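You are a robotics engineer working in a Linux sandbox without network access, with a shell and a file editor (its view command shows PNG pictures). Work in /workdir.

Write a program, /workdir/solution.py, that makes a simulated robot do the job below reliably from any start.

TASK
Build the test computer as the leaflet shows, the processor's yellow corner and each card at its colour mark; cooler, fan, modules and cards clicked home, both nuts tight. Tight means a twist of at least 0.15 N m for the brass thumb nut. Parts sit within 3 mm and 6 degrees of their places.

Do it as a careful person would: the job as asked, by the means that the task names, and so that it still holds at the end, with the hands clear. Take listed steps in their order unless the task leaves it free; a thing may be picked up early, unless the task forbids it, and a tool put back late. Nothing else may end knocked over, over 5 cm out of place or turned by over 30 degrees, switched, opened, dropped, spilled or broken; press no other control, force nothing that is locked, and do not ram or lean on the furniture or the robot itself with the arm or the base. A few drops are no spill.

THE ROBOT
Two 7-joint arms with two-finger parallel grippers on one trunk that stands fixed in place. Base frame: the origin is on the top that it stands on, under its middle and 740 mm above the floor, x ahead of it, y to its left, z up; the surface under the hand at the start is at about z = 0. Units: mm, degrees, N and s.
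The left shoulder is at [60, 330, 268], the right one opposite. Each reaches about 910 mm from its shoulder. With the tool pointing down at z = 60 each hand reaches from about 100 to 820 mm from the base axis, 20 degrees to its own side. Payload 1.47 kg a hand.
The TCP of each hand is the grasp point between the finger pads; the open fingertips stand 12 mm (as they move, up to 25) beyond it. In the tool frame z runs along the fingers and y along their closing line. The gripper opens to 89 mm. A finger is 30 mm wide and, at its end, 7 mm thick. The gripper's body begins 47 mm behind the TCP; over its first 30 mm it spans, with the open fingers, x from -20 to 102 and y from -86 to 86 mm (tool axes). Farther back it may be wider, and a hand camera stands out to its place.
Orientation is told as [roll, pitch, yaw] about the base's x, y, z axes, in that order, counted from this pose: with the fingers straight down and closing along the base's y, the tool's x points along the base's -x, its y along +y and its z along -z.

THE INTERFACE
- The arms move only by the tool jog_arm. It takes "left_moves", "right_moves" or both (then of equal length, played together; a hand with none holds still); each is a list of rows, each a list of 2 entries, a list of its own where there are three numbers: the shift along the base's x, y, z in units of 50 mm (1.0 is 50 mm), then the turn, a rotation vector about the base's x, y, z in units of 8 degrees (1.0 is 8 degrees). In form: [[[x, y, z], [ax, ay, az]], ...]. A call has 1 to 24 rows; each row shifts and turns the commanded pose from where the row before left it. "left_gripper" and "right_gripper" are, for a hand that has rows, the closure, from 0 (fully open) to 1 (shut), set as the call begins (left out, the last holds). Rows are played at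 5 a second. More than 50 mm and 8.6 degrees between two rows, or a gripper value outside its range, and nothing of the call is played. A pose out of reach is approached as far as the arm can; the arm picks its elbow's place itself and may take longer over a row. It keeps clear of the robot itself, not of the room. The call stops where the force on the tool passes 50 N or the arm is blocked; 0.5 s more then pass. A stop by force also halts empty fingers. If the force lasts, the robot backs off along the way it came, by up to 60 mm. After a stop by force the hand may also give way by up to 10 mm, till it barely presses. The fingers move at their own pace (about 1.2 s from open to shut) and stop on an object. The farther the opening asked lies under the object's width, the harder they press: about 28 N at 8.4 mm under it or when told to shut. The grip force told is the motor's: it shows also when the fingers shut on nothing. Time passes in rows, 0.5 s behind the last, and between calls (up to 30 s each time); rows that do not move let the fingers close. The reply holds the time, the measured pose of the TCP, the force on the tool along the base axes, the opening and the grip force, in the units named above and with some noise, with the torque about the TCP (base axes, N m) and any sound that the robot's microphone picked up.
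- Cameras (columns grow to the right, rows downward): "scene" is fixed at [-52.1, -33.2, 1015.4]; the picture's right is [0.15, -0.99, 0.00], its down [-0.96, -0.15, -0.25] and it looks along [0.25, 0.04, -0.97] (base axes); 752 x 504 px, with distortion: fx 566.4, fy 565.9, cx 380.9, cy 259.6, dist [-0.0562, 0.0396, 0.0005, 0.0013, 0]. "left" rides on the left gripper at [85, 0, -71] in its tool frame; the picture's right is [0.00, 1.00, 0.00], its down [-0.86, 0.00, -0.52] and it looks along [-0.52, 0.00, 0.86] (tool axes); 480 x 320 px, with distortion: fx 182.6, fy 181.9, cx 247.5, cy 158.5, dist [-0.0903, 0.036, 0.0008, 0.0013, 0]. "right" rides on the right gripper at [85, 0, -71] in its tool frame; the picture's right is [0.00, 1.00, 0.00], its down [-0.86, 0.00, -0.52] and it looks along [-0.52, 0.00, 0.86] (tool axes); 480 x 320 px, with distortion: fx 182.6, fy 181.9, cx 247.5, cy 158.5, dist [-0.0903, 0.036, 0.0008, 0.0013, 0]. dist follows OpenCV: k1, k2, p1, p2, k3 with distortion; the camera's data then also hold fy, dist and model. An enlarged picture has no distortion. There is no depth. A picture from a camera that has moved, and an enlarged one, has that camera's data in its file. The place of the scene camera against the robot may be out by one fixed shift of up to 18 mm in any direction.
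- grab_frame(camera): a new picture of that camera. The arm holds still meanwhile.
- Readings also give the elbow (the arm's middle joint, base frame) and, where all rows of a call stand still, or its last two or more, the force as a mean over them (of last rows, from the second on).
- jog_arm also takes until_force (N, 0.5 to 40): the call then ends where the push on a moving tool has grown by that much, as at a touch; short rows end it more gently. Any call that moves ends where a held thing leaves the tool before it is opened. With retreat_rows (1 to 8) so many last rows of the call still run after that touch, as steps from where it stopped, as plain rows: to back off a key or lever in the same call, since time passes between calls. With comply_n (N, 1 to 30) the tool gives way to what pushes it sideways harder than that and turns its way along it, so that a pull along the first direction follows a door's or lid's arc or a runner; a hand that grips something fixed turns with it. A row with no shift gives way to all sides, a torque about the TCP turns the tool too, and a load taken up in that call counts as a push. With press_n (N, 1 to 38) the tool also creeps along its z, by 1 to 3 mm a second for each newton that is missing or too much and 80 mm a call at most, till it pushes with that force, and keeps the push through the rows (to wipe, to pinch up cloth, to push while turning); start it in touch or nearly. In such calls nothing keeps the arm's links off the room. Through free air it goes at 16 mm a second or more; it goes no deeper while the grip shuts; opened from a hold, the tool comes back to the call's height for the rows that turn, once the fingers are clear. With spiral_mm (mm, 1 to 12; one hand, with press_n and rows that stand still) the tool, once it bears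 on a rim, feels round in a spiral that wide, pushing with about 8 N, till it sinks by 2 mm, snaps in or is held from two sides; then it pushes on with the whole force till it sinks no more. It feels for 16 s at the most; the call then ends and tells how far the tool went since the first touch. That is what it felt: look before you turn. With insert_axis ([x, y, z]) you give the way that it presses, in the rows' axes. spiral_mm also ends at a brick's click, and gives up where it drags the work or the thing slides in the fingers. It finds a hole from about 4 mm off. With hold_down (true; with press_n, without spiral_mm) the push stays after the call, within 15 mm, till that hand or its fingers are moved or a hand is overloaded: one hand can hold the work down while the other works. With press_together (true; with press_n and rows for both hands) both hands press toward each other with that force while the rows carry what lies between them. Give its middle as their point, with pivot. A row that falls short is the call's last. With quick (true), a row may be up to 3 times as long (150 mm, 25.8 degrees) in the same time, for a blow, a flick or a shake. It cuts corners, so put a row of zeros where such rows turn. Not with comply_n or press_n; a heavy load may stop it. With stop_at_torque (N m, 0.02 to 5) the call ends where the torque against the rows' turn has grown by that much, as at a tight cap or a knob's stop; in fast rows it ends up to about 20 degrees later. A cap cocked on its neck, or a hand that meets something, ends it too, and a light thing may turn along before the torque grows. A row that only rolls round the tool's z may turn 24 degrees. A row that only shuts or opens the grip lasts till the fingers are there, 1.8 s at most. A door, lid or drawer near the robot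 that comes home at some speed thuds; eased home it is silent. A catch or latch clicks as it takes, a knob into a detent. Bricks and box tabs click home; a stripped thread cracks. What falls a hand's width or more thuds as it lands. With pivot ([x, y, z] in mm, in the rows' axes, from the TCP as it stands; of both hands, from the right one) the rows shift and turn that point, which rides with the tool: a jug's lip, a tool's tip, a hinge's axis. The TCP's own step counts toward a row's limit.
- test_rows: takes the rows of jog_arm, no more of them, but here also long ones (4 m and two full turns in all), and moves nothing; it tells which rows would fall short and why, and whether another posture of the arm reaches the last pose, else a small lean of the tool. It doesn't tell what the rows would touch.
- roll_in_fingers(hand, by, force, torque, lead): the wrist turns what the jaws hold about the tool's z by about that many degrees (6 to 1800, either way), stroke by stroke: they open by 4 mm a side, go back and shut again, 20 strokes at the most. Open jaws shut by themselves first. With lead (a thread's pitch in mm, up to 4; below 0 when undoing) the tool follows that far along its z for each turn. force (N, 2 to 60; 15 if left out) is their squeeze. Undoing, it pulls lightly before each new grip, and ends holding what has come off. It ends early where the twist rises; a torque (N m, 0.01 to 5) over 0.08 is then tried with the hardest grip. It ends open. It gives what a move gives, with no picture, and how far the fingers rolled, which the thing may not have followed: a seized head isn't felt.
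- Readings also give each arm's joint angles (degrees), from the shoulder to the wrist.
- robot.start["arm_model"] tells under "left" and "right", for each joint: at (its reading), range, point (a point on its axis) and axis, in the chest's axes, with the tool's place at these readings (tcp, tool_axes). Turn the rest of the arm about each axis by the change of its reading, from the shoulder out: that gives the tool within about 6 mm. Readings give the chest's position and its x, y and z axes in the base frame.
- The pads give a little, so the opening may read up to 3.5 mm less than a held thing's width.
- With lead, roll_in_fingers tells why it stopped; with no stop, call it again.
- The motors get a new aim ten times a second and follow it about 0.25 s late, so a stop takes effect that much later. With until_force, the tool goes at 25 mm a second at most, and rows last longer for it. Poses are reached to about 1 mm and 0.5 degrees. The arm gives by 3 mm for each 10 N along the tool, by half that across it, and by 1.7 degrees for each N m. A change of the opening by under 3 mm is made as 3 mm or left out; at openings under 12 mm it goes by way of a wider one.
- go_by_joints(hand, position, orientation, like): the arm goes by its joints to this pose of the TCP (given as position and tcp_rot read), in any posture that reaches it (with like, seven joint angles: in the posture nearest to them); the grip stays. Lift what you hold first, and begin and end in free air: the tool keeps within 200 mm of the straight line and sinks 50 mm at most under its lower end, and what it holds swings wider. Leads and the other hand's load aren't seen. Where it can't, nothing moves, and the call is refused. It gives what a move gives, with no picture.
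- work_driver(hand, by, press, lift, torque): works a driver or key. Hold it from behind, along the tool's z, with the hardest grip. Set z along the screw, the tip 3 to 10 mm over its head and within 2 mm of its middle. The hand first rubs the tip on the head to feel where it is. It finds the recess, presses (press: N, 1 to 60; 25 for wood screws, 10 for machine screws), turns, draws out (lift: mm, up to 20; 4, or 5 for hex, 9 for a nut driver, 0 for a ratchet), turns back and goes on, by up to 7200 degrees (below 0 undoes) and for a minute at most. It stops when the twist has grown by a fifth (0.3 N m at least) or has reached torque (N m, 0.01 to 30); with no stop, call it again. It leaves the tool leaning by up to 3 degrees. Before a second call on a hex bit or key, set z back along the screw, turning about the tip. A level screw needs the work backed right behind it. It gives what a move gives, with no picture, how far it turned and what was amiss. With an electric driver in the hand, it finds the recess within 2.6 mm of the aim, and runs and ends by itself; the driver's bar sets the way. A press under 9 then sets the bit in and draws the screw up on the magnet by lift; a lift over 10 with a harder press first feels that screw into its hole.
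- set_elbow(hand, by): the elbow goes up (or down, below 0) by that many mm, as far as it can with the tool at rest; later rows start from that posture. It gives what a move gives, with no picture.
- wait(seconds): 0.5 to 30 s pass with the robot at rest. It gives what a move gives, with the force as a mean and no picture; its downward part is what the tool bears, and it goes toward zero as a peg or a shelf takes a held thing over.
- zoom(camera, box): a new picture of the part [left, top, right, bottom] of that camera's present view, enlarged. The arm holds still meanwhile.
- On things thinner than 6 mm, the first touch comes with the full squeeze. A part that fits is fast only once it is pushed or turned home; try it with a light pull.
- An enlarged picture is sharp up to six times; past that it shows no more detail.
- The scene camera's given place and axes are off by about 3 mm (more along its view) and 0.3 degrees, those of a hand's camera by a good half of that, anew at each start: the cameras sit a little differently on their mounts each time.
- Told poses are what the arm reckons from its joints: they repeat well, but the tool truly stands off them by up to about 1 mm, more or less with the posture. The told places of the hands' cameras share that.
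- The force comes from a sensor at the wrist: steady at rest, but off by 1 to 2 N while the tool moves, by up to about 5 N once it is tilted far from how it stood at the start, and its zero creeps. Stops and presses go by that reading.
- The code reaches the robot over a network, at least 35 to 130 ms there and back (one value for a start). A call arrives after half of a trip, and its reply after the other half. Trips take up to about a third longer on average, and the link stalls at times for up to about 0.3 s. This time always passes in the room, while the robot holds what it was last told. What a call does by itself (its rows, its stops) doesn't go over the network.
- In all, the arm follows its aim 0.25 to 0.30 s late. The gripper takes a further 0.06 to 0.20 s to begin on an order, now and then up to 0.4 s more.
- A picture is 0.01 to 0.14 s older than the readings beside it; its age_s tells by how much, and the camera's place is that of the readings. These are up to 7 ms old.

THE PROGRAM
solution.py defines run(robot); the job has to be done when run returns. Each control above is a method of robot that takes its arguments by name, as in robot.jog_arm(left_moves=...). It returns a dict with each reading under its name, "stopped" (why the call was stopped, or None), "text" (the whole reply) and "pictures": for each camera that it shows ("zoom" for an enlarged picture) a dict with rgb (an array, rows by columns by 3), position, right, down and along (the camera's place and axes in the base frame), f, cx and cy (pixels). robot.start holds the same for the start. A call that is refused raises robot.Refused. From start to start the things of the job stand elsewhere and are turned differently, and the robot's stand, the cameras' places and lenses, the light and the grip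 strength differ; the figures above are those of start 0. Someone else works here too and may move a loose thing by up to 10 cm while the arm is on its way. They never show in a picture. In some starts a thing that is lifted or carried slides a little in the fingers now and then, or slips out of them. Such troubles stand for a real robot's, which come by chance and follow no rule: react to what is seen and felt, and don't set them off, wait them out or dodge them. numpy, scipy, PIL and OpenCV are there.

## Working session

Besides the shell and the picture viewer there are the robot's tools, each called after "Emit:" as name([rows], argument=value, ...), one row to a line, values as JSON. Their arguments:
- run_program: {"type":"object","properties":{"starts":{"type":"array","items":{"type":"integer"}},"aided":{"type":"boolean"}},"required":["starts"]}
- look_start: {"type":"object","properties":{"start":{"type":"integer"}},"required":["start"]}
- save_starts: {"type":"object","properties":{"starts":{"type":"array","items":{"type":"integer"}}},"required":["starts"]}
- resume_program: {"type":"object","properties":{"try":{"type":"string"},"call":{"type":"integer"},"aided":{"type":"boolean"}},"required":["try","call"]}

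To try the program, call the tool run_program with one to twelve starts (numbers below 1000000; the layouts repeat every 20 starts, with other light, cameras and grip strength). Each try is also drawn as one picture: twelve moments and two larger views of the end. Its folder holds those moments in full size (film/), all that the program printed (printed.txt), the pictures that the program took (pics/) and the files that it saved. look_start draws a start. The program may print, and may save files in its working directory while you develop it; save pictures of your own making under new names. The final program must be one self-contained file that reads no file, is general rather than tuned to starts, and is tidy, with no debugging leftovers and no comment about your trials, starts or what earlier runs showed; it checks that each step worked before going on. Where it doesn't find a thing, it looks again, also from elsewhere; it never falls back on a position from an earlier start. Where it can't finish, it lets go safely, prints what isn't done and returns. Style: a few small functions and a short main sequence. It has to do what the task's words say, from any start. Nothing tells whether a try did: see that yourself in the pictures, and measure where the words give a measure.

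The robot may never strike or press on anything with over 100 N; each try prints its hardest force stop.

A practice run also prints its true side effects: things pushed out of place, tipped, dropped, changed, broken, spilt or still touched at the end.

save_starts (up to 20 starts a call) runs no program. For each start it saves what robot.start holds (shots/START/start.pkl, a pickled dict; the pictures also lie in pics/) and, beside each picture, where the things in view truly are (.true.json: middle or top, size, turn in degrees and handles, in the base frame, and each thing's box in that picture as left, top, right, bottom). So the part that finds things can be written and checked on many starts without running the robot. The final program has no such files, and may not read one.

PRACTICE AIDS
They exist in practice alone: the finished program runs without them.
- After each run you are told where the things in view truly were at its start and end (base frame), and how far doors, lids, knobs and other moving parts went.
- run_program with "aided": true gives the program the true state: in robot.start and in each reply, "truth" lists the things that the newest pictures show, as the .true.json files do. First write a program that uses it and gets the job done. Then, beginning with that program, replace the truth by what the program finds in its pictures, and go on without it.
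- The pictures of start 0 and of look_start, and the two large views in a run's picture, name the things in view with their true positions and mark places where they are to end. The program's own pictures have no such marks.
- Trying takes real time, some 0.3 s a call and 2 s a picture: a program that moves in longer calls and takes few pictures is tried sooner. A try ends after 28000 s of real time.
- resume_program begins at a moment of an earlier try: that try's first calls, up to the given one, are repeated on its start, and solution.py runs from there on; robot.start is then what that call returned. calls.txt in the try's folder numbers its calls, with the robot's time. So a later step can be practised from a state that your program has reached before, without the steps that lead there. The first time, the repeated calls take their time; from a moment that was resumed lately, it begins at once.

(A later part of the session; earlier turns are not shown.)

```bash
cd /workdir; cat src/e_motion* src/c_arm*
```

```text
# ---------------------------------------------------------------- moving

CEILING = 128    # nothing on the table but the leaflet reaches this height
OPEN = 89
TOO_TIGHT = -4   # the least margin that an arm can work with
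TABLE = (np.eye(4), box((-300, 900), (-900, 900), (-100, 0))[None])
LOW_AIR = (np.eye(4), box((-300, 900), (-900, 900), (-100, CEILING))[None])
STILL = [[0, 0, 0], [0, 0, 0]]
PAD = frame((0, 0, 17))    # the middle of what the pads hold


def camera_of(picture):
    camera = frame(picture['position'])
    camera[:3, :3] = np.c_[picture['right'], picture['down'], picture['along']]
    return camera


def above(tool, part=None, place=None):
    """The tool's pose, raised till it, and a part at this place in it, hang clear of everything."""
    points = np.r_[hand_skin(18), apply(place, part.shape.skin) if part else np.zeros((0, 3))]
    return raised(tool, max(CEILING + 15 - apply(tool, points)[:, 2].min(), 0))


class Arm:
    def __init__(self, robot, side, room):
        self.robot, self.side, self.room = robot, side, room
        self.chain, self.refused, self.grey = Chain(robot.start, side), [], 128
        self.read(robot.start)
        self.pose[:3, :3] = self.chain.tcp[:3, :3]
        self.aim, self.lens = self.pose, robot.start['pictures'][side]
        self.told_mount = self.mount = inv(self.pose) @ camera_of(self.lens)

    def read(self, reply):
        self.reply, self.gap = reply, reply[self.side + '_finger_gap']
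        heard = ''.join(line for line in reply['text'].splitlines() if line.startswith('heard'))
        self.room.clicks += heard.count('snap') + heard.count('click') - heard.count('pop')
        self.joints = np.array(reply[self.side + '_joint angles'])
        self.force = np.array(reply[self.side + '_contact_force'])
        turn = Rotation.from_euler('xyz', reply[self.side + '_tcp_rot'], degrees=True)
        self.pose = frame(reply[self.side + '_position'], turn.as_rotvec(degrees=True)) @ DOWN

    def call(self, control, **arguments):
        self.read(getattr(self.robot, control)(**arguments))
        return self.reply['stopped']

    def play(self, rows, gap=None, **options):
        if gap is not None:
            options[self.side + '_gripper'] = float(np.clip(1 - gap / OPEN, 0, 1))
        return self.call('jog_arm', **{self.side + '_moves': rows}, **options)

    def jog(self, goal, pace=30, **options):
        """Goes straight to the goal, pace mm to a row; tells why it stopped, if it did."""
        shift, turn = goal[:3, 3] - self.aim[:3, 3], turn_between(self.aim, goal)
        count = int(np.clip(max(np.linalg.norm(shift) / pace, np.linalg.norm(turn) / 6) + 1, 1, 22))
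        stopped = self.play([[list(shift / count / 50), list(turn / count / 8)]] * count + [STILL] * 2, **options)
        self.aim = self.pose if stopped else goal
        return stopped

    def glide(self, goal, pace=30, within=1.2, **options):
        """Goes straight to the goal, and corrects till the hand is within so many mm of it."""
        for _ in range(5):
            if self.jog(goal, pace, **options):
                raise Trouble(f'the {self.side} hand met something')
            miss = np.linalg.norm(self.pose[:3, 3] - goal[:3, 3])
            if miss < within and np.linalg.norm(turn_between(self.pose, goal)) < 0.5:
                return
            self.aim = self.pose
        if miss > within + 1.5:
            raise Trouble(f'the {self.side} hand was held up')

    def touch(self, goal, force=4):
        """Goes slowly toward the goal till something pushes back; tells how far above the goal it ended."""
        self.jog(goal, 2, until_force=force)
        return self.pose[2, 3] - goal[2, 3]

    def yield_through(self, rows, **options):
        """Plays rows in which the hand gives way to what it touches."""
        stopped = self.play(rows, **options)
        self.aim = self.pose
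        return stopped

    def press(self, force, rows, **options):
        """Pushes straight down with this force while so many rows pass. The push stays."""
        self.yield_through([STILL] * rows, press_n=force, insert_axis=[0, 0, -1], **options)

    def feel_round(self):
        """Presses lightly and feels round in a spiral till what the hand holds sinks in."""
        self.press(10, 4, spiral_mm=4)

    def relax(self):
        self.press(1, 6, comply_n=1)

    def twist(self, angle, **options):
        """Turns the hand clockwise with what it grips; tells whether the torque stopped it almost at once."""
        start, count = self.pose, int(angle / 6)
        stopped = self.yield_through([[[0, 0, 0], [0, 0, -angle / count / 8]]] * count, comply_n=1.5, **options)
        return 'torque' in (stopped or '') and np.linalg.norm(turn_between(start, self.pose)) < 20

    def rise(self):
        """Goes straight up, gently at first, till the fingers and what they hold are clear of everything."""
        top = above(self.aim, self.load(), self.load() and self.load().place)
        if top[2, 3] > self.aim[2, 3] + 5:
            self.jog(backed(self.aim, min(20, top[2, 3] - self.aim[2, 3])), 6)
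            self.glide(frame(self.aim[:3, 3] * (1, 1, 0) - top[:3, 3] * (1, 1, 0)) @ top, within=3)

    def grip(self, gap):
        self.play([STILL] * int(4 + abs(gap - self.gap) / 12), gap)

    def bear_down(self, force, floor, rock=0):
        """Pushes down, ever harder up to this force, till a click is heard or the hand is at the floor.

        The hand rocks by so many mm along its x. The push slants toward the shoulder, since the loaded arm bends
        away from it, and gives way to what pushes it sideways. It ends early if the hand skids. The push stays.
        """
        start, unloaded, push = self.pose[:3, 3], self.force, np.zeros(3)
        inward = unit((self.chain.points[0] - start) * (1, 1, 0))
        swing = np.diff(np.sin(np.linspace(0, 2 * np.pi, 9)))[:, None] * rock * unit(self.pose[:3, 0] * (1, 1, 0))
        while push[2] < force and self.pose[2, 3] > floor and self.room.clicks < 1:
            shift = 3 * (0.4 * inward - UP) + 0.35 * push * (1, 1, 0)
            stopped = self.play([[list(row / 50), [0, 0, 0]] for row in shift / 8 + swing] + [STILL] * 2)
            self.aim, push = self.pose if stopped else frame(shift) @ self.aim, self.force - unloaded
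            if stopped or np.linalg.norm((self.pose[:3, 3] - start)[:2]) > 4:
                return

    def ease(self):
        """Takes the strain off the hand where it stands."""
        self.jog(self.pose, 3)

    def load(self):
        return next((thing for thing in self.room.things if thing.base is self), None)

    def margins(self, joints, solids):
        """How much room each posture leaves the arm, in mm beyond what it needs."""
        chain, other = self.chain, self.room.other(self)
        balls, links = chain.balls(joints), (chain.owner > 0) & (chain.owner < 6)
        shunned = chain.owner < (6 if other.load() and not other.load().ready else 7)    # hands may meet to pass a part
        return np.min([chain.own_clearance(balls) - 15, 3 * (chain.slack(joints) - 4),
                       ball_gaps(balls, chain.radii, other.chain.balls(other.joints[None])[:, shunned], chain.radii[shunned]) - 15,
                       (balls[..., 1] - chain.radii).min(1) - self.room.wall,
                       (distance_to(solids, balls[:, links]) - chain.radii[links]).min(1) - 10,
                       *(3 * np.abs(joints - posture)[:, :6].max(1) - 45 for posture in self.refused)], 0)

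    def follow(self, joints, poses):
        """Where these postures end as the hand goes through the poses, and their least margins on the way."""
        margins, solids = np.full(len(joints), 35.), [TABLE, STAND, self.room.leaflet] + self.room.solids()[:1]
        for pose in poses:
            joints, reached = self.chain.solve(pose, joints, 10)
            bent = 2 * (joints[:, [3, 5]] - (35, 15)).min(1)
            forward = ((160, 130) - np.abs(joints[:, [0, 2]])).min(1) / 2
            margins = np.min([margins, self.margins(joints, solids), bent, forward, np.where(reached, 35, -1e3)], 0)
        return joints, margins

    def posture_for(self, poses):
        """The posture at the first pose from which the hand best goes through the others, and its margin."""
        joints = self.chain.postures(poses[-1])
        if not len(joints):
            return None, -1e3
        joints, margins = self.follow(joints, poses[::-1])
        best = (margins - 0.04 * np.abs(joints[:, 2]) - 0.01 * np.abs(joints - self.joints).sum(1)).argmax()
        return joints[best], margins[best]

    def route(self, posture):
        """Postures on the way to this one, between which the joints can turn evenly without touching anything."""
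        load, solids = self.load(), [LOW_AIR, self.room.leaflet]
        points = hand_skin(round(self.gap), 60)
        if load:
            points = np.r_[points, apply(load.place, skin(load.shape.boxes, 60))]

        def room_at(path):
            return np.minimum(self.margins(path, solids), distance_to(solids, placed(self.chain.tools(path), points)).min(1))

        def is_free(start, end):
            room = room_at(np.linspace(start, end, int(np.abs(end - start).max() / 6) + 2))
            return room.min() >= min(room[0] - 2, room[-1] - 2, 8)

        def extended(ways, stop):
            nearest = sorted(ways, key=lambda way: 40 * len(way) + np.abs(way[-1] - stop).max())[:3]
            return next((way + [stop] for way in nearest if is_free(way[-1], stop)), None)

        if is_free(self.joints, posture):
            return [posture]
        trees = [[self.joints]], [[posture]]
        for spread in np.linspace(5, 50, 1000):
            stop = self.joints + (posture - self.joints) * random.uniform(0.2, 0.8) + random.normal(size=7) * spread * 0.6
            stop[[1, 3]] -= spread * random.uniform(0, 0.6)
            if stop[5] > 15 and room_at(stop[None])[0] > 8:
                out, back = ways = [extended(tree, stop) for tree in trees]
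                if out and back:
                    return out[1:] + back[-2::-1]
                for tree, way in zip(trees, ways):
                    tree.extend([way] if way else [])
        raise Trouble(f'the {self.side} arm has no free way')

    def travel(self, posture, goal):
        """Goes through the free air above the work to this posture, which has the hand at the goal."""
        stops, steps = [self.joints] + self.route(posture), []
        for a, b in zip(stops, stops[1:]):
            steps.extend(np.linspace(a, b, int((np.abs(b - a) / (60, 40, 60, 40, 60, 40, 150)).max()) + 2)[1:])
        for like, pose in zip(steps, [*self.chain.tools(np.array(steps))[:-1], goal]):
            angles = Rotation.from_matrix((pose @ DOWN)[:3, :3]).as_euler('xyz', degrees=True)
            try:
                stopped = self.call('go_by_joints', hand=self.side, position=list(pose[:3, 3]), orientation=list(angles),
                                    like=list(like))
            except self.robot.Refused:
                self.refused.append(like)
                raise
            self.aim = self.pose if stopped else pose
            if stopped:
                raise Trouble(f'the {self.side} arm was stopped on its way')

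    def go(self, goal):
        posture, margin = self.posture_for([goal])
        if margin < 0:
            raise Trouble(f'the {self.side} arm cannot get there')
        self.travel(posture, goal)

    def park(self):
        """Goes high over its side of the table, with the shoulder turned as far out of the way as the room allows."""
        place = upright(345, -350 * self.chain.mirror, 500, 180) @ DOWN
        if np.abs(self.aim - place).max() > 1e-6:
            joints, margins = self.follow(self.chain.postures(place), [place])
            self.travel(joints[(10 * np.minimum(margins, 0) - np.abs(joints[:, 0] - 65)).argmax()], place)

    def look(self, point, span):
        """An enlarged picture that shows about span mm to either side of the point."""
        x, y, depth = apply(inv(self.pose @ self.mount), point)
        half = np.clip(self.lens['f'] * span / depth, 27, 159) * np.array([1.5, 1])
        bend = 1 - 0.06 * min((x * x + y * y) / depth ** 2, 1)
        middle = np.array([x, y]) / depth * bend * self.lens['f'] + (self.lens['cx'], self.lens['cy'])
        middle = np.clip(middle, half, (480, 320) - half)
        picture = self.robot.zoom(camera=self.side, box=[*(middle - half), *(middle + half)])['pictures']['zoom']
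        self.pose = camera_of(picture) @ inv(self.told_mount)
        return View(picture, self.pose @ self.mount, [(self.pose, hand_boxes(self.gap))], self.grey)

    def look_round(self, point):
        """A wide view; it also tells which colour the grey table has for this camera."""
        view = self.look(point, 290)
        self.grey = view.grey = np.median(view.rgb, (0, 1))
        return view

    def look_twice(self, point, *spans):
        """For each span, two views of the point from either side of where the hand is."""
        pairs = [[self.aim @ frame((0, aside, 0)) for aside in pair] for pair in ((-25, 25), (-40, 0), (40, 0))]
        views = []
        for pose in max(pairs, key=lambda pair: min(self.follow(self.joints[None], pair)[1][0], 10)):
            self.glide(pose, within=3)
            views.append([self.look(point, span) for span in spans])
        return list(zip(*views))

    def calibrate(self):
        """Finds the camera's true place on the hand from its view of the open fingers."""
        views = [self.look(apply(self.pose, (0, y, 0)), 22) for y in (-47, 47)]
        for view in views:
            view.hand = []
        best = Match(self.pose, 0, 0)
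        for depth in 2, 4, 6, 2:
            match = fit(FINGERS, views, Guess(best.pose, self.pose, (2.5, 2, depth, 0.3, 0.02, 0.3)), [])
            best = match if match.share >= best.share else best
        if best.share < 0.65:
            self.glide(raised(self.aim, 20), within=3)
            raise Trouble(f'the {self.side} fingers are not to be seen')
        self.mount = inv(best.pose) @ self.pose @ self.mount


# ---------------------------------------------------------------- the robot's shape and reach

def fingertip(gap):
    """How far the fingertips stand beyond the TCP at this opening."""
    return np.sqrt(55 ** 2 - (gap / 2 - 9) ** 2) - 29.8


def hand_boxes(gap):
    tip, boxes = fingertip(gap), []
    for side in (-1, 1):
        for half_x, inner, outer, low, high in ((16, 0, 7, 0, 41), (9, 7, 14, 9, 50), (16, 0, 22, 41, 72),
                                                (7, 22, 36, 52, 85), (7, 36, 50, 61, 95)):
            boxes.append(box((-half_x, half_x), side * (gap / 2 + np.array([inner, outer])), (tip - low, tip - high)))
    return np.array(boxes + [box((-27, 27), (-52, 52), (-47, -150)), box((-52, -27), (-18, 18), (-78, -130)),
                             box((70, 106), (-14, 14), (-62, -100)), box((27, 70), (-7, 7), (-90, -125))])


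@cache
def hand_skin(gap, step=200):
    return skin(hand_boxes(gap), step)


def lowest(tool, gap):
    return apply(tool, hand_skin(round(gap)))[:, 2].min()


def finger_edges(side, gap=88.8):
    """The silhouette of an open finger as the hand's own camera sees it."""
    pad, tip = side * gap / 2, fingertip(gap)
    lines = (((16, pad + 7.4 * side, tip - 4), (16, pad + 7.4 * side, tip - 17)),
             ((15, pad + 3 * side, tip - 1), (15, pad + 6 * side, tip - 1)),
             ((-10, pad, tip - 1.6), (10, pad, tip - 1.6)), ((-14, pad, tip - 22), (-14, pad, tip - 6)))
    return np.concatenate([edge(*line, ((1, 0, 0), NO_FACE), side, 1) for line in lines])


FINGERS = Shape([block(0, 0, 1, 1, -1, 1)], [finger_edges(-1), finger_edges(1)])
# The back of a finger that holds a board, as it is seen from the tool's +y or -y.
FINGER_BACKS = Shape([block(0, 0, 1, 1, -1, 1)], [
    edge((x0, 7.8 * side, z0), (x1, 7.8 * side, z1), ((0, side, 0), NO_FACE), 0, 1) for side in (-1, 1)
    for x0, z0, x1, z1 in ((-16, -12, -16, 21), (-12, 25.3, 12, 25.3), (16, 21, 16, -12))])


def rod(link, start, end, radius, count=2):
    return [(link, *point, radius) for point in np.linspace(start, end, count)]


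# Balls (link, x, y, z, radius) that fill the right arm as it points straight up; the left is its mirror image.
ARM_BALLS = np.array(
    rod(0, (0, 0, 40), (0, 0, 200), 50, 4) + rod(0, (0, -5, 268), (0, 20, 268), 52)
    + rod(1, (0, 80, 268), (0, 70, 370), 55) + rod(1, (0, 30, 410), (0, 0, 470), 50)
    + rod(2, (10, 0, 510), (52, 0, 561), 50) + rod(3, (52, -70, 561), (-15, -70, 575), 56)
    + rod(3, (-25, -45, 640), (-25, 0, 730), 52, 3) + rod(4, (-25, 20, 810), (-25, 55, 900), 42)
    + rod(5, (-25, 0, 903), (-101, 0, 903), 46) + rod(5, (-101, 0, 950), (-101, 0, 1000), 44)
    + rod(6, (-101, -22, 1060), (-101, 22, 1060), 40) + rod(6, (-189, 0, 1069), (-150, 0, 1042), 22)
    + rod(6, (-101, -45, 1105), (-101, 45, 1105), 28, 3) + rod(6, (-101, -15, 1155), (-101, 15, 1155), 22))
POLE_BALLS = np.array(rod(0, (2, 0, 120), (-70, 0, 450), 20, 12) + rod(0, (-70, 0, 480), (-120, 0, 900), 45, 8))
STAND = (np.eye(4), np.array([box((-112, 75), (-27, 27), (82, 106)), block(0, 0, 42, 42, 0, 82),
                              block(0, 0, 62, 35, 0, 10)]))
COLUMNS = [(upright(60, y, 0, yaw), np.array([block(0, 0, 60, 25, 0, 12), block(0, 0, 48, 20, 0, 300)]))
           for y in (-330, 330) for yaw in (0, 45, 90, 135)]


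def ball_gaps(first, first_radii, second, second_radii):
    apart = np.linalg.norm(first[..., :, None, :] - second[..., None, :, :], axis=-1)
    return (apart - first_radii[:, None] - second_radii).min((-1, -2))


class Chain:
    """The kinematics of one arm, for many postures at once."""

    def __init__(self, start, side):
        model = start['arm_model'][side]
        self.mirror = 1 if side == 'right' else -1
        self.rest, self.limits = np.array(model['at']), np.array(model['range'])
        self.axes = unit(np.array(model['axis']))
        self.points = np.array(model['point']) + start['chest position']
        self.tcp = frame(np.array(model['tcp']) + start['chest position'])
        self.tcp[:3, :3] = np.array(model['tool_axes']).T
        self.owner, self.radii = ARM_BALLS[:, 0].astype(int), ARM_BALLS[:, 4]
        straight = ARM_BALLS[:, 1:4] * (1, self.mirror, 1) + (*self.points[0, :2], 0)
        back = inv(self.links(np.zeros((1, 7)))[0])
        self.centres = np.array([(*apply(back[link], point), 1) for link, point in zip(self.owner, straight)])

    def links(self, joints):
        turns = (joints - self.rest)[..., None] * self.axes
        spins = Rotation.from_rotvec(turns.reshape(-1, 3), degrees=True).as_matrix().reshape(-1, 7, 3, 3)
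        links = np.tile(np.eye(4), (len(joints), 7, 1, 1))
        links[..., :3, :3] = spins
        links[..., :3, 3] = self.points - np.einsum('nkij,kj->nki', spins, self.points)
        for k in range(1, 7):
            links[:, k] = links[:, k - 1] @ links[:, k]
        return links

    def tools(self, joints):
        return self.links(joints)[:, 6] @ self.tcp

    def balls(self, joints):
        return np.einsum('nkij,kj->nki', self.links(joints)[:, self.owner, :3], self.centres)

    def solve(self, goal, joints, rounds=30):
        """Takes each posture the shortest way to the goal; tells which got there."""
        joints = joints.copy()
        for _ in range(rounds):
            links = self.links(joints)
            tools = links[:, 6] @ self.tcp
            turn = Rotation.from_matrix(goal[:3, :3] @ tools[:, :3, :3].transpose(0, 2, 1)).as_rotvec()
            error = np.c_[(goal[:3, 3] - tools[:, :3, 3]) / 300, turn]
            axes = np.einsum('nkij,kj->nki', links[..., :3, :3], self.axes)
            points = np.einsum('nkij,kj->nki', links[..., :3, :3], self.points) + links[..., :3, 3]
            slopes = np.concatenate([np.cross(axes, tools[:, None, :3, 3] - points) / 300, axes], -1)
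            square = slopes.transpose(0, 2, 1) @ slopes + 3e-4 * np.eye(6)
            step = np.degrees(slopes @ np.linalg.solve(square, error[..., None]))[..., 0]
            joints += step * 25 / np.maximum(np.abs(step).max(1, keepdims=True), 25)
        return joints, np.abs(error).max(1) < 2e-3

    def postures(self, goal):
        """Elbow-up postures at the goal."""
        out = goal[:2, 3] - self.points[0, :2]
        bearing = np.degrees(np.arctan2(out[1], out[0]))
        seeds = []
        for swivel, lean in itertools.product(range(-75, 76, 15), (-30, 20)):
            spin = self.mirror * (bearing - yaw_of(goal @ DOWN))
            seeds.append([self.mirror * bearing - swivel, lean, swivel, 120, 0, 65, spin % 360 - 180])
        joints, reached = self.solve(goal, np.array(seeds, float))
        joints[:, 4::2] = (joints[:, 4::2] + 180) % 360 - 180
        return joints[reached & (np.abs(joints[:, 2]) < 100) & (joints[:, 5] > 15)]

    def slack(self, joints):
        """Degrees left before any joint's end."""
        return np.minimum(joints - self.limits[:, 0], self.limits[:, 1] - joints).min(1)

    def own_clearance(self, balls):
        """How far the arm keeps from itself and from the camera's pole."""
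        low, high, hand = self.owner <= 1, self.owner >= 4, self.owner == 6
        middle = (self.owner == 2) | (self.owner == 3)
        return np.min([ball_gaps(balls[:, high], self.radii[high], balls[:, low], self.radii[low]),
                       ball_gaps(balls[:, hand], self.radii[hand], balls[:, middle], self.radii[middle]),
                       ball_gaps(balls, self.radii, POLE_BALLS[:, 1:4], POLE_BALLS[:, 4])], 0)
```

```bash
cd /workdir; cat dev/x7.py; cat dev/build.py; cat dev/log.py | head -80
```

```text
LAYOUTS={0: (233.0, 53.0), 1: (226.0, 115.0), 2: (333.0, 66.0), 3: (267.0, 17.0), 4: (232.0, 54.0), 5: (292.0, 73.0), 6: (206.0, 74.0), 7: (199.0, 128.0), 8: (194.0, 29.0), 9: (241.0, -71.0), 10: (301.0, 25.0), 11: (343.0, 6.0), 12: (196.0, 111.0), 13: (245.0, 77.0), 14: (330.0, 65.0), 15: (306.0, 13.0), 16: (331.0, 23.0), 17: (227.0, 46.0), 18: (264.0, 16.0), 19: (303.0, 21.0)}
def note(*a): print('  *',*[np.round(x,2) if isinstance(x,float) else x for x in a])
_install,_survey,_overlook,_rise,_travel=install,survey,overlook,Arm.rise,Arm.travel
def survey(room):
    _survey(room); k='s%d'%_G['n']; checkpoint(room,k); note('surveyed',k,[p.name for p in room.parts if not p.found])
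def overlook(room):
    w=_overlook(room); _G['cp']['wide%d'%_G['n']]={a.side:_keep(v) for a,v in w.items()}; return w
def install(room,part):
    k=room.parts.index(part)
    if _G.get('k')!=k:
        _G['k']=k; print('==',k,part.name,'call',_G['n']); checkpoint(room,k if k not in _G['cp'] else 'p%d'%_G['n'])
    _install(room,part)
def _drop(arm,how):
    part=arm.load(); k=part and arm.room.parts.index(part); D=globals().get('DROP',{})
    if D.get(k,'')[:1]==how and part.ready:
        spec=D.pop(k); note('DROP',spec); return float(spec[1:] or 0)
def _let(arm):
    arm.grip(arm.gap+14); arm.call('wait',seconds=1); arm.grip(0); raise Trouble('dropped on purpose')
def rise(arm):
    h=_drop(arm,'l')
    if h: arm.jog(raised(arm.aim,h),10); arm.jog(frame((3,3,0))@arm.aim); _let(arm)
    _rise(arm)
def travel(arm,posture,goal):
    f=_drop(arm,'t') if arm.load() and (not arm.load().kind.is_board or abs(arm.aim[2,3]-290)<1) else None
    if f:
        p=arm.joints+(posture-arm.joints)*f; pose=arm.chain.tools(p[None])[0]; _travel(arm,p,pose); _let(arm)
    _travel(arm,posture,goal)
Arm.rise,Arm.travel=rise,travel
def run(robot):
    global DROP
    if 'PLANS' in globals():
        c=[t['centre'] for t in robot.start['truth'] if 'chassis' in t['name']]
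        DROP=PLANS.get(min(LAYOUTS,key=lambda l:np.linalg.norm(np.subtract(LAYOUTS[l],c[0][:2]))),{}) if c else {}
    robot=Log(robot); t0=_tm.time(); left=[]
    try:
        room,resumed=make_room(robot); print('== - start call',_G['n'])
        todo=[p for k,p in enumerate(room.parts) if not p.done and k not in globals().get('SKIP',()) and k<=globals().get('LAST',99)]
        if 'PLANS' in globals():
            todo=[p for k,p in enumerate(room.parts) if k in DROP]
            for name in KINDS:
                if not persist(room,[p for p in todo if p.name==name]):
                    finish(room)
                    if name=='cooler': break
        else: all(persist(room,[p for p in todo if p.name==name]) for name in KINDS)
        left=[room.parts.index(p) for p in todo if not p.done]; finish(room)
    except Exception: _tb.print_exc(); left.append('crash')
    _save(); print('RESULT',left or 'built','real %.0f cpu %.0f'%(_tm.time()-t0,_tm.process_time()),*['%s %d/%.0f'%(k[:3],*v) for k,v in _G['time'].items()],' '*1700+'.')
import sys,glob,pickle,base64,zlib,re
parts=sorted(glob.glob('/workdir/src/[a-y]_*.py')); args=sys.argv[1:]
text=''.join(open(p).read() for p in parts)
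if not args: text=''.join(l for l in text.splitlines(True) if not l.rstrip().endswith('#DEV'))
if '--resume' in args:
    i=args.index('--resume'); run,key=args[i+1:i+3]; del args[i:i+3]
    cps=pickle.load(open('/workdir/runs/%s/cp.pkl'%run,'rb')); cp=cps[int(key) if key.isdigit() else key]
    text+='\nimport pickle,base64,zlib\nCP=pickle.loads(zlib.decompress(base64.b64decode(%r)))\n'%base64.b64encode(zlib.compress(pickle.dumps(cp))).decode()
    print('resume at call',cp['n'])
for extra in args: text+='\n\n'+(open(extra).read() if extra.endswith('.py') else extra)+'\n'
open('/workdir/solution.py','w').write(text)
print(len(text.splitlines()),'lines')
import pickle as _pk, time as _tm, traceback as _tb
np.set_printoptions(precision=2,suppress=True,linewidth=170)
_STD=('stops so far','clock','left_','right_','chest','head pan','left joints allow','right joints allow')
class Log:
    def __init__(s,robot): s._r=robot; s.start=robot.start; s.Refused=robot.Refused; s.n=0; s.truth=robot.start.get('truth')
    def __getattr__(s,name):
        def call(**k):
            t=_tm.time()
            try: r=getattr(s._r,name)(**k); c=_G['time'].setdefault(name,[0,0]); c[0]+=1; c[1]+=_tm.time()-t
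            except s._r.Refused as e: print('  REFUSED',name,e); raise
            s.n+=1; _G['n']=s.n
            if r.get('truth'): s.truth=_G['truth']=r['truth']
            side=k.get('hand') or ('left' if 'left_moves' in k else 'right' if 'right_moves' in k else None)
            if side:
                extra=[l for l in r['text'].split('\n') if l and not l.startswith(_STD)]
                o={a:b for a,b in k.items() if not a.endswith('_moves') and a not in('hand','position','orientation','like','insert_axis')}
                o={a.split('_')[-1]:(round(b,2) if isinstance(b,float) else b) for a,b in o.items()}
                print('  #%d %.0fs %s %s %s p%s r%s F%s g%.1f/%.0f %s %s'%(s.n,r['clock'],name[:3],side[0],o or '',r[side+'_position'],r[side+'_tcp_rot'],r[side+'_contact_force'],r[side+'_finger_gap'],r[side+'_grasp_force'],[round(x) for x in r[side+'_joint angles']] if name[0]!='j' else '',' | '.join(extra)[:400]))
            return r
        return call
_G={'time':{},'n':0,'fits':[],'cp':{}}
_NAMES={id(v):k for k,v in globals().items() if isinstance(v,Shape)}
def _keep(v):
    if not hasattr(v,'_d'): v._d=dict(rgb=v.rgb.astype(np.uint8),f=v.f,cx=v.centre[0],cy=v.centre[1],camera=v.camera,hand=v.hand,grey=v.grey)
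    return v._d
_fit=fit
def fit(shape,views,guess,solids):
    pose,share,_=r=_fit(shape,views,guess,solids)
    if _G.get('quiet'): return r
    D=inv(guess.pivot)@pose@inv(guess.pose)@guess.pivot; name=_NAMES.get(id(shape),'?')
    print('  fit#%d'%len(_G['fits']),name,'%.2f'%share,np.r_[D[:3,3],turn_between(np.eye(4),D)])
    _G['fits'].append(dict(name=name,n=_G['n'],prior=guess.pose,pivot=guess.pivot,pose=pose,share=share,doubt=guess.doubt,solids=solids,views=[_keep(v) for v in views]))
    return r
def _quiet(f,label):
    def g(*a):
        q=_G.get('quiet'); _G['quiet']=True; t=_tm.process_time()
        try: r=f(*a)
        finally: _G['quiet']=q
        label(a,r,_tm.process_time()-t); return r
    return g
def _rec(a,m,t):
    room,part,views,place=a[:4]; w,pose=m
    print('  rec#%d'%len(_G['fits']),_NAMES[id(part.shape)],'%.2f'%w,'x%d'%len(views),apply(pose,part.shape.middle).round(),'tilt %.0f'%tilt_of(pose))
    _G['fits'].append(dict(name=_NAMES[id(part.shape)],n=_G['n'],place=place,pose=pose,share=w,solids=room.solids(part),views=[_keep(v) for v in views],truth=_G.get('truth')))
recognise=_quiet(recognise,_rec)
def _save(): _pk.dump(_G['fits'],open('fits.pkl','wb')); _pk.dump(_G['cp'],open('cp.pkl','wb'))
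def _slim(start): return {k:({s:{a:b for a,b in p.items() if a!='rgb'} for s,p in v.items()} if k=='pictures' else v) for k,v in start.items()}
def checkpoint(room,key):
    nodes=room.things+room.arms
    plain=lambda o:{k:v for k,v in vars(o).items() if isinstance(v,(np.ndarray,bool,int,float,tuple))}
    _G['cp'][key]=_pk.loads(_pk.dumps(dict(n=_G['n'],start=_G['start'],nodes=[plain(o) for o in nodes],bases=[None if t.base is None else nodes.index(t.base) for t in room.things],room={'leaflet':room.leaflet,'marks':room.marks},calibrated=[a.mount is not a.told_mount for a in room.arms],key=key)))
def make_room(robot):
    if 'CP' not in globals():
        _G['start']=_slim(robot.start); return Room(robot),False
    now=robot.start; robot.start=_G['start']=CP['start']; room=Room(robot); robot.start=now; nodes=room.things+room.arms
    for o,d in zip(nodes,CP['nodes']): vars(o).update(d)
    for t,b in zip(room.things,CP['bases']): t.base=None if b is None else nodes[b]
    for a in room.arms: a.read(now)
    vars(room).update(CP['room']); robot.n=_G['n']=CP['n']
    return room,True

def note(*a): print('  *',*[np.round(x,2) if isinstance(x,float) else x for x in a])
```

```bash
cd /workdir; for s in 240 243; do echo "=== $s"; grep -n "edge\|left the tool\|DROP\|pick\|thud" runs/059_start$s/printed.txt | cut -c1-220 | head -20; done
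```

```text
=== 240
58:  * pick left tilt 0.0 tool tilt 0.0 mid [-0.    0.   18.72]
69:  * DROP l70
105:  * pick right tilt 18.27 tool tilt 27.23 mid [ 2.53 -0.   21.19]
115:  * edge [1.14 0.11 2.4 ] [-0.6  0.   1.1]
135:  * pick right tilt 0.0 tool tilt 0.0 mid [-0.    0.   20.72]
145:  * edge [0.34 0.08 1.51] [-0.1  0.4  0.3]
152:  #129 293s jog r  p[179.5, 52.6, 168.3] r[0.1, -0.2, 179.7] F[0.0, 0.2, -0.5] g29.5/1  heard: thud | stopped in row 3 (right hand): the held thing left the tool; the commanded pose is now the measured one
182:  * pick left tilt 0.0 tool tilt 0.0 mid [-0.    0.   18.72]
226:  * pick left tilt 0.0 tool tilt 0.0 mid [-0.    0.   20.72]
365:  * pick left tilt 0.0 tool tilt 0.0 mid [-0.    0.   11.51]
380:  * DROP l60
418:  * pick left tilt 20.51 tool tilt 22.7 mid [ 1.52  0.   13.9 ]
534:  * pick left tilt 19.76 tool tilt 27.95 mid [-0.84 -0.   24.81]
657:  * pick right tilt 20.79 tool tilt 20.79 mid [-0.    0.   11.51]
781:  * pick right tilt 0.0 tool tilt 10.0 mid [ 1.52  0.   13.9 ]
=== 243
56:  * pick right tilt 0.0 tool tilt 0.0 mid [-0.    0.   18.72]
70:  * DROP t0.3
72:  #46 102s jog r {'gripper': 0.34} p[316.3, -131.0, 167.5] r[0.9, 0.2, 165.5] F[-0.1, -0.4, -0.2] g58.8/0  heard: thud
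105:  * pick right tilt 163.95 tool tilt 5.59 mid [24.2   0.   19.03]
115:  * edge [0.24 0.36 1.72] [ 0.  -0.7  1.1]
136:  * pick left tilt 178.78 tool tilt 30.14 mid [32.35 -0.   12.15]
146:  * edge [0.83 0.15 1.82] [0.3 0.8 0.7]
170:  * pick left tilt 0.0 tool tilt 0.0 mid [-0.    0.   18.72]
180:  * edge [ 0.17 -0.4   1.52] [-0.6  1.4  3.5]
195:  #170 375s jog l {'force': 8} p[201.8, 18.5, 70.6] r[0.2, -0.4, -23.6] F[0.3, 0.8, 0.5] g27.3/1  stopped in row 4 (left hand): the held thing left the tool; the commanded pose is now the measured one
```

```bash
cd /workdir; sed -n 135,153p runs/059_start240/printed.txt | cut -c1-200; echo; sed -n 170,196p runs/059_start243/printed.txt | cut -c1-200; echo; sed -n 105,128p runs/059_start243/printed.txt | cut -c1-200
```

```text
  * pick right tilt 0.0 tool tilt 0.0 mid [-0.    0.   20.72]
  #115 266s go_ r  p[418.1, -364.8, 339.7] r[0.4, -0.3, -148.9] F[0.1, -0.1, -0.5] g88.7/0 [2, -23, -6, 121, -3, 82, -34] 
  #116 267s go_ r  p[399.8, -398.4, 168.3] r[-0.2, 0.2, -120.1] F[0.2, 0.0, -0.5] g88.7/0 [-10, -19, -1, 147, 0, 53, -71] 
  #117 270s jog r {'gripper': 0.38} p[400.0, -398.2, 168.6] r[0.2, -0.1, -120.1] F[-0.1, 0.2, -0.6] g54.7/0  
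  fit#73 PROCESSOR 0.98 [ 0.4  -0.06  0.01  0.    0.    0.05]
  #119 276s jog r {'force': 8} p[400.8, -398.5, 38.4] r[0.2, -0.1, -120.1] F[-0.2, 0.0, -0.5] g54.7/0  
  fit#74 PROCESSOR 0.84 [ 0.13 -0.01  0.4   0.52 -0.16  0.02]
  #121 278s jog r {'force': 8} p[400.8, -398.4, 38.4] r[0.2, -0.1, -120.1] F[-0.1, 0.0, -0.4] g54.7/0  
  #122 279s jog r {'force': 6} p[400.5, -398.5, 27.7] r[0.2, -0.1, -120.1] F[0.2, 0.2, -0.5] g54.7/0  
  #123 281s jog r {'force': 4} p[400.4, -398.4, 21.9] r[0.1, -0.1, -120.1] F[-0.1, 0.4, 0.3] g55.3/0  stopped in row 5 (right hand): the force on the tool changed by as much as was asked; the commande
  * edge [0.34 0.08 1.51] [-0.1  0.4  0.3]
  #124 282s jog r  p[400.4, -398.4, 22.0] r[0.1, -0.1, -120.1] F[-0.1, 0.5, 0.0] g55.3/1  
  #125 285s jog r {'gripper': 1.0} p[401.1, -398.6, 23.5] r[0.0, 0.0, -120.1] F[-1.6, 0.7, 4.7] g44.8/27  
  #126 287s jog r  p[400.2, -398.7, 41.8] r[0.0, 0.0, -120.0] F[0.1, 0.4, -0.9] g44.8/26  
  #127 289s jog r  p[399.9, -398.4, 168.5] r[0.0, 0.0, -120.0] F[0.1, 0.2, -0.7] g44.8/27  
  * seat 15.0 0.0
  #128 292s go_ r  p[179.1, 27.6, 167.8] r[0.0, 0.0, 179.8] F[0.1, 0.2, -1.0] g44.8/27 [13, -24, 56, 140, 24, 56, 53] 
  #129 293s jog r  p[179.5, 52.6, 168.3] r[0.1, -0.2, 179.7] F[0.0, 0.2, -0.5] g29.5/1  heard: thud | stopped in row 3 (right hand): the held thing left the tool; the commanded pose is now the measure
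processor: the right hand met something

  * pick left tilt 0.0 tool tilt 0.0 mid [-0.    0.   18.72]
  #149 337s go_ l  p[435.3, 184.5, 343.5] r[1.0, -1.6, 175.2] F[0.4, 0.8, 0.3] g88.8/0 [64, -18, -36, 112, -9, 84, 25] 
  #150 338s go_ l  p[437.0, 100.4, 168.3] r[-0.2, -0.1, 179.2] F[0.4, 1.0, 0.5] g88.8/0 [74, -1, -42, 128, -1, 53, 32] 
  #151 341s jog l {'gripper': 0.38} p[436.9, 100.2, 168.4] r[-0.1, 0.0, 179.1] F[0.2, 0.6, 0.5] g54.9/0  
  fit#76 PROCESSOR 0.66 [ 5.65 -3.54 -0.06  0.   -0.01  1.09]
  #153 347s jog l {'force': 8} p[442.2, 96.3, 45.1] r[-0.1, -0.1, -179.9] F[0.5, 0.7, 0.4] g54.9/0  
  fit#77 PROCESSOR 0.57 [-0.18 -0.31 -3.08  0.09 -0.28 -0.03]
  #155 349s jog l {'force': 8} p[442.4, 96.5, 42.1] r[-0.1, -0.1, -179.9] F[0.2, 0.7, 0.5] g54.9/0  
  #156 350s jog l {'force': 6} p[442.3, 96.5, 28.6] r[-0.1, -0.1, -179.9] F[0.3, 0.8, 0.5] g54.9/0  
  #157 352s jog l {'force': 4} p[442.9, 96.7, 22.5] r[0.0, -0.1, -179.9] F[-0.6, 1.4, 3.5] g54.9/0  
  * edge [ 0.17 -0.4   1.52] [-0.6  1.4  3.5]
  #158 353s jog l  p[442.9, 96.7, 22.5] r[0.0, -0.1, -179.9] F[-0.6, 1.4, 3.6] g54.9/0  
  #159 356s jog l {'gripper': 1.0} p[443.2, 96.5, 24.1] r[0.2, 0.0, -179.9] F[0.2, 0.7, 5.5] g44.7/26  
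  #160 358s jog l  p[442.4, 96.8, 41.7] r[0.2, 0.0, -179.9] F[0.4, 0.6, 0.0] g44.7/26  
  #161 360s jog l  p[443.2, 97.2, 167.9] r[0.0, -0.1, -179.9] F[0.2, 0.5, 0.1] g44.7/26  
  * seat 15.0 0.0
  #162 363s go_ l  p[318.3, 31.1, 167.7] r[3.0, 2.3, 78.1] F[0.1, 1.0, 0.4] g44.7/25 [68, -10, -20, 137, 0, 53, -54] 
  #163 365s go_ l  p[208.2, 18.6, 167.7] r[-0.1, 0.2, -23.8] F[0.6, 0.9, 0.0] g44.7/25 [64, -20, 0, 147, 0, 53, -140] 
  #164 366s jog l  p[197.9, -4.6, 167.5] r[-0.1, 0.2, -23.7] F[0.2, 0.9, 0.2] g44.7/26  
  #166 368s jog l  p[218.0, 41.3, 167.8] r[-0.1, 0.2, -23.7] F[0.1, 0.6, 0.1] g44.7/25  
  fit#78 CHASSIS 0.79 [-4.49 -0.5  -0.31  0.    0.01  0.22]
  fit#79 PROCESSOR 0.58 [-0.34  0.    0.5  -0.01  1.23 -0.  ]
  fit#80 PROCESSOR 0.66 [-1.26 -0.02  1.42 -0.01  0.53  0.  ]
  fit#81 PROCESSOR 0.68 [-1.78 -0.02  1.94 -0.01  0.08  0.01]
  #169 370s jog l  p[201.5, 17.9, 168.0] r[0.1, -0.5, -23.6] F[0.6, 0.9, 0.2] g44.7/25  
  #170 375s jog l {'force': 8} p[201.8, 18.5, 70.6] r[0.2, -0.4, -23.6] F[0.3, 0.8, 0.5] g27.3/1  stopped in row 4 (left hand): the held thing left the tool; the commanded pose is now the measured one
processor: the left hand met something

  * pick right tilt 163.95 tool tilt 5.59 mid [24.2   0.   19.03]
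  #85 174s go_ r  p[435.8, -207.2, 351.1] r[-0.7, 6.0, 128.0] F[0.0, -0.5, 0.4] g88.5/0 [-2, -20, 20, 116, 1, 80, 68] 
  #86 176s go_ r  p[423.1, -121.6, 170.5] r[-5.5, -0.2, 71.7] F[0.0, -0.3, 0.3] g88.5/0 [-19, -12, 50, 137, 7, 48, 134] 
  #87 179s jog r {'gripper': 0.38} p[423.1, -121.6, 170.5] r[-5.5, -0.2, 71.8] F[0.0, -0.4, 0.4] g55.2/0  
  fit#69 PROCESSOR 0.87 [-0.03 -1.92 -0.06 -0.02  0.   -0.5 ]
  #89 185s jog r {'force': 8} p[425.0, -124.3, 56.9] r[-5.5, -0.1, 71.3] F[0.3, -0.4, 0.3] g55.2/0  
  fit#70 PROCESSOR 0.89 [ 0.23  0.07 -0.62 -1.1  -0.1   0.35]
  #91 186s jog r {'force': 8} p[425.0, -124.1, 56.1] r[-6.2, 0.8, 71.3] F[0.1, -0.3, 0.3] g55.2/0  
  #92 188s jog r {'force': 6} p[427.3, -124.3, 31.3] r[-6.1, 0.8, 71.8] F[-0.4, -0.4, 0.3] g55.2/0  
  #93 190s jog r {'force': 4} p[427.7, -124.8, 25.5] r[-6.0, 0.8, 71.8] F[0.0, -0.7, 1.1] g55.2/0  stopped in row 5 (right hand): the force on the tool changed by as much as was asked; the commanded p
  * edge [0.24 0.36 1.72] [ 0.  -0.7  1.1]
  #94 191s jog r  p[427.7, -124.7, 25.5] r[-6.1, 0.8, 71.8] F[-0.1, -0.6, 0.8] g55.2/0  
  #95 194s jog r {'gripper': 1.0} p[427.8, -124.1, 26.6] r[-5.8, 0.8, 72.1] F[-2.6, -0.5, 6.3] g44.7/27  
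  #96 196s jog r  p[425.9, -123.9, 44.9] r[-5.9, 0.8, 72.0] F[-0.2, -0.3, -0.1] g44.7/27  
  #97 198s jog r  p[425.8, -123.4, 169.9] r[-5.9, 0.8, 72.0] F[-0.3, -0.3, -0.1] g44.7/27  
  * lay [440.    92.89  25.94] tool tilt 65.0 part tilt 99.7 margin 26.43
  #98 202s go_ r  p[400.1, 11.9, 176.8] r[-37.2, -11.0, -179.1] F[-0.5, -0.7, -1.6] g44.7/27 [2, 1, 31, 132, 52, 48, -1] 
  #99 206s go_ r  p[440.4, 93.1, 168.6] r[0.4, 65.1, -89.8] F[-0.7, -0.7, -1.9] g44.7/27 [24, 14, 11, 127, 99, 47, -137] 
  #100 212s jog r {'force': 6} p[439.8, 93.5, 50.6] r[0.4, 65.1, -89.8] F[-0.9, -0.9, -2.2] g44.7/27  
  #101 216s jog r {'force': 2.5} p[440.0, 92.8, 23.5] r[0.3, 65.1, -89.9] F[-0.9, -0.8, -1.2] g44.7/27  stopped in row 17 (right hand): the force on the tool changed by as much as was asked; the comma
  #102 218s jog r {'gripper': 0.36} p[440.1, 92.8, 23.5] r[0.3, 65.1, -89.9] F[-0.9, -0.9, -1.9] g56.7/0  
  #103 219s jog r  p[439.9, 92.6, 43.6] r[0.3, 65.1, -89.9] F[-0.7, -1.0, -2.2] g56.7/0  
  #104 222s jog r  p[439.8, 92.9, 168.4] r[0.3, 65.1, -89.9] F[-0.7, -0.9, -2.1] g56.7/0  
  #105 226s go_ r  p[387.2, 123.9, 181.3] r[-39.7, -13.9, -164.4] F[-0.4, -0.1, -1.3] g56.7/0 [34, 17, 7, 111, 49, 56, 0] 
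```

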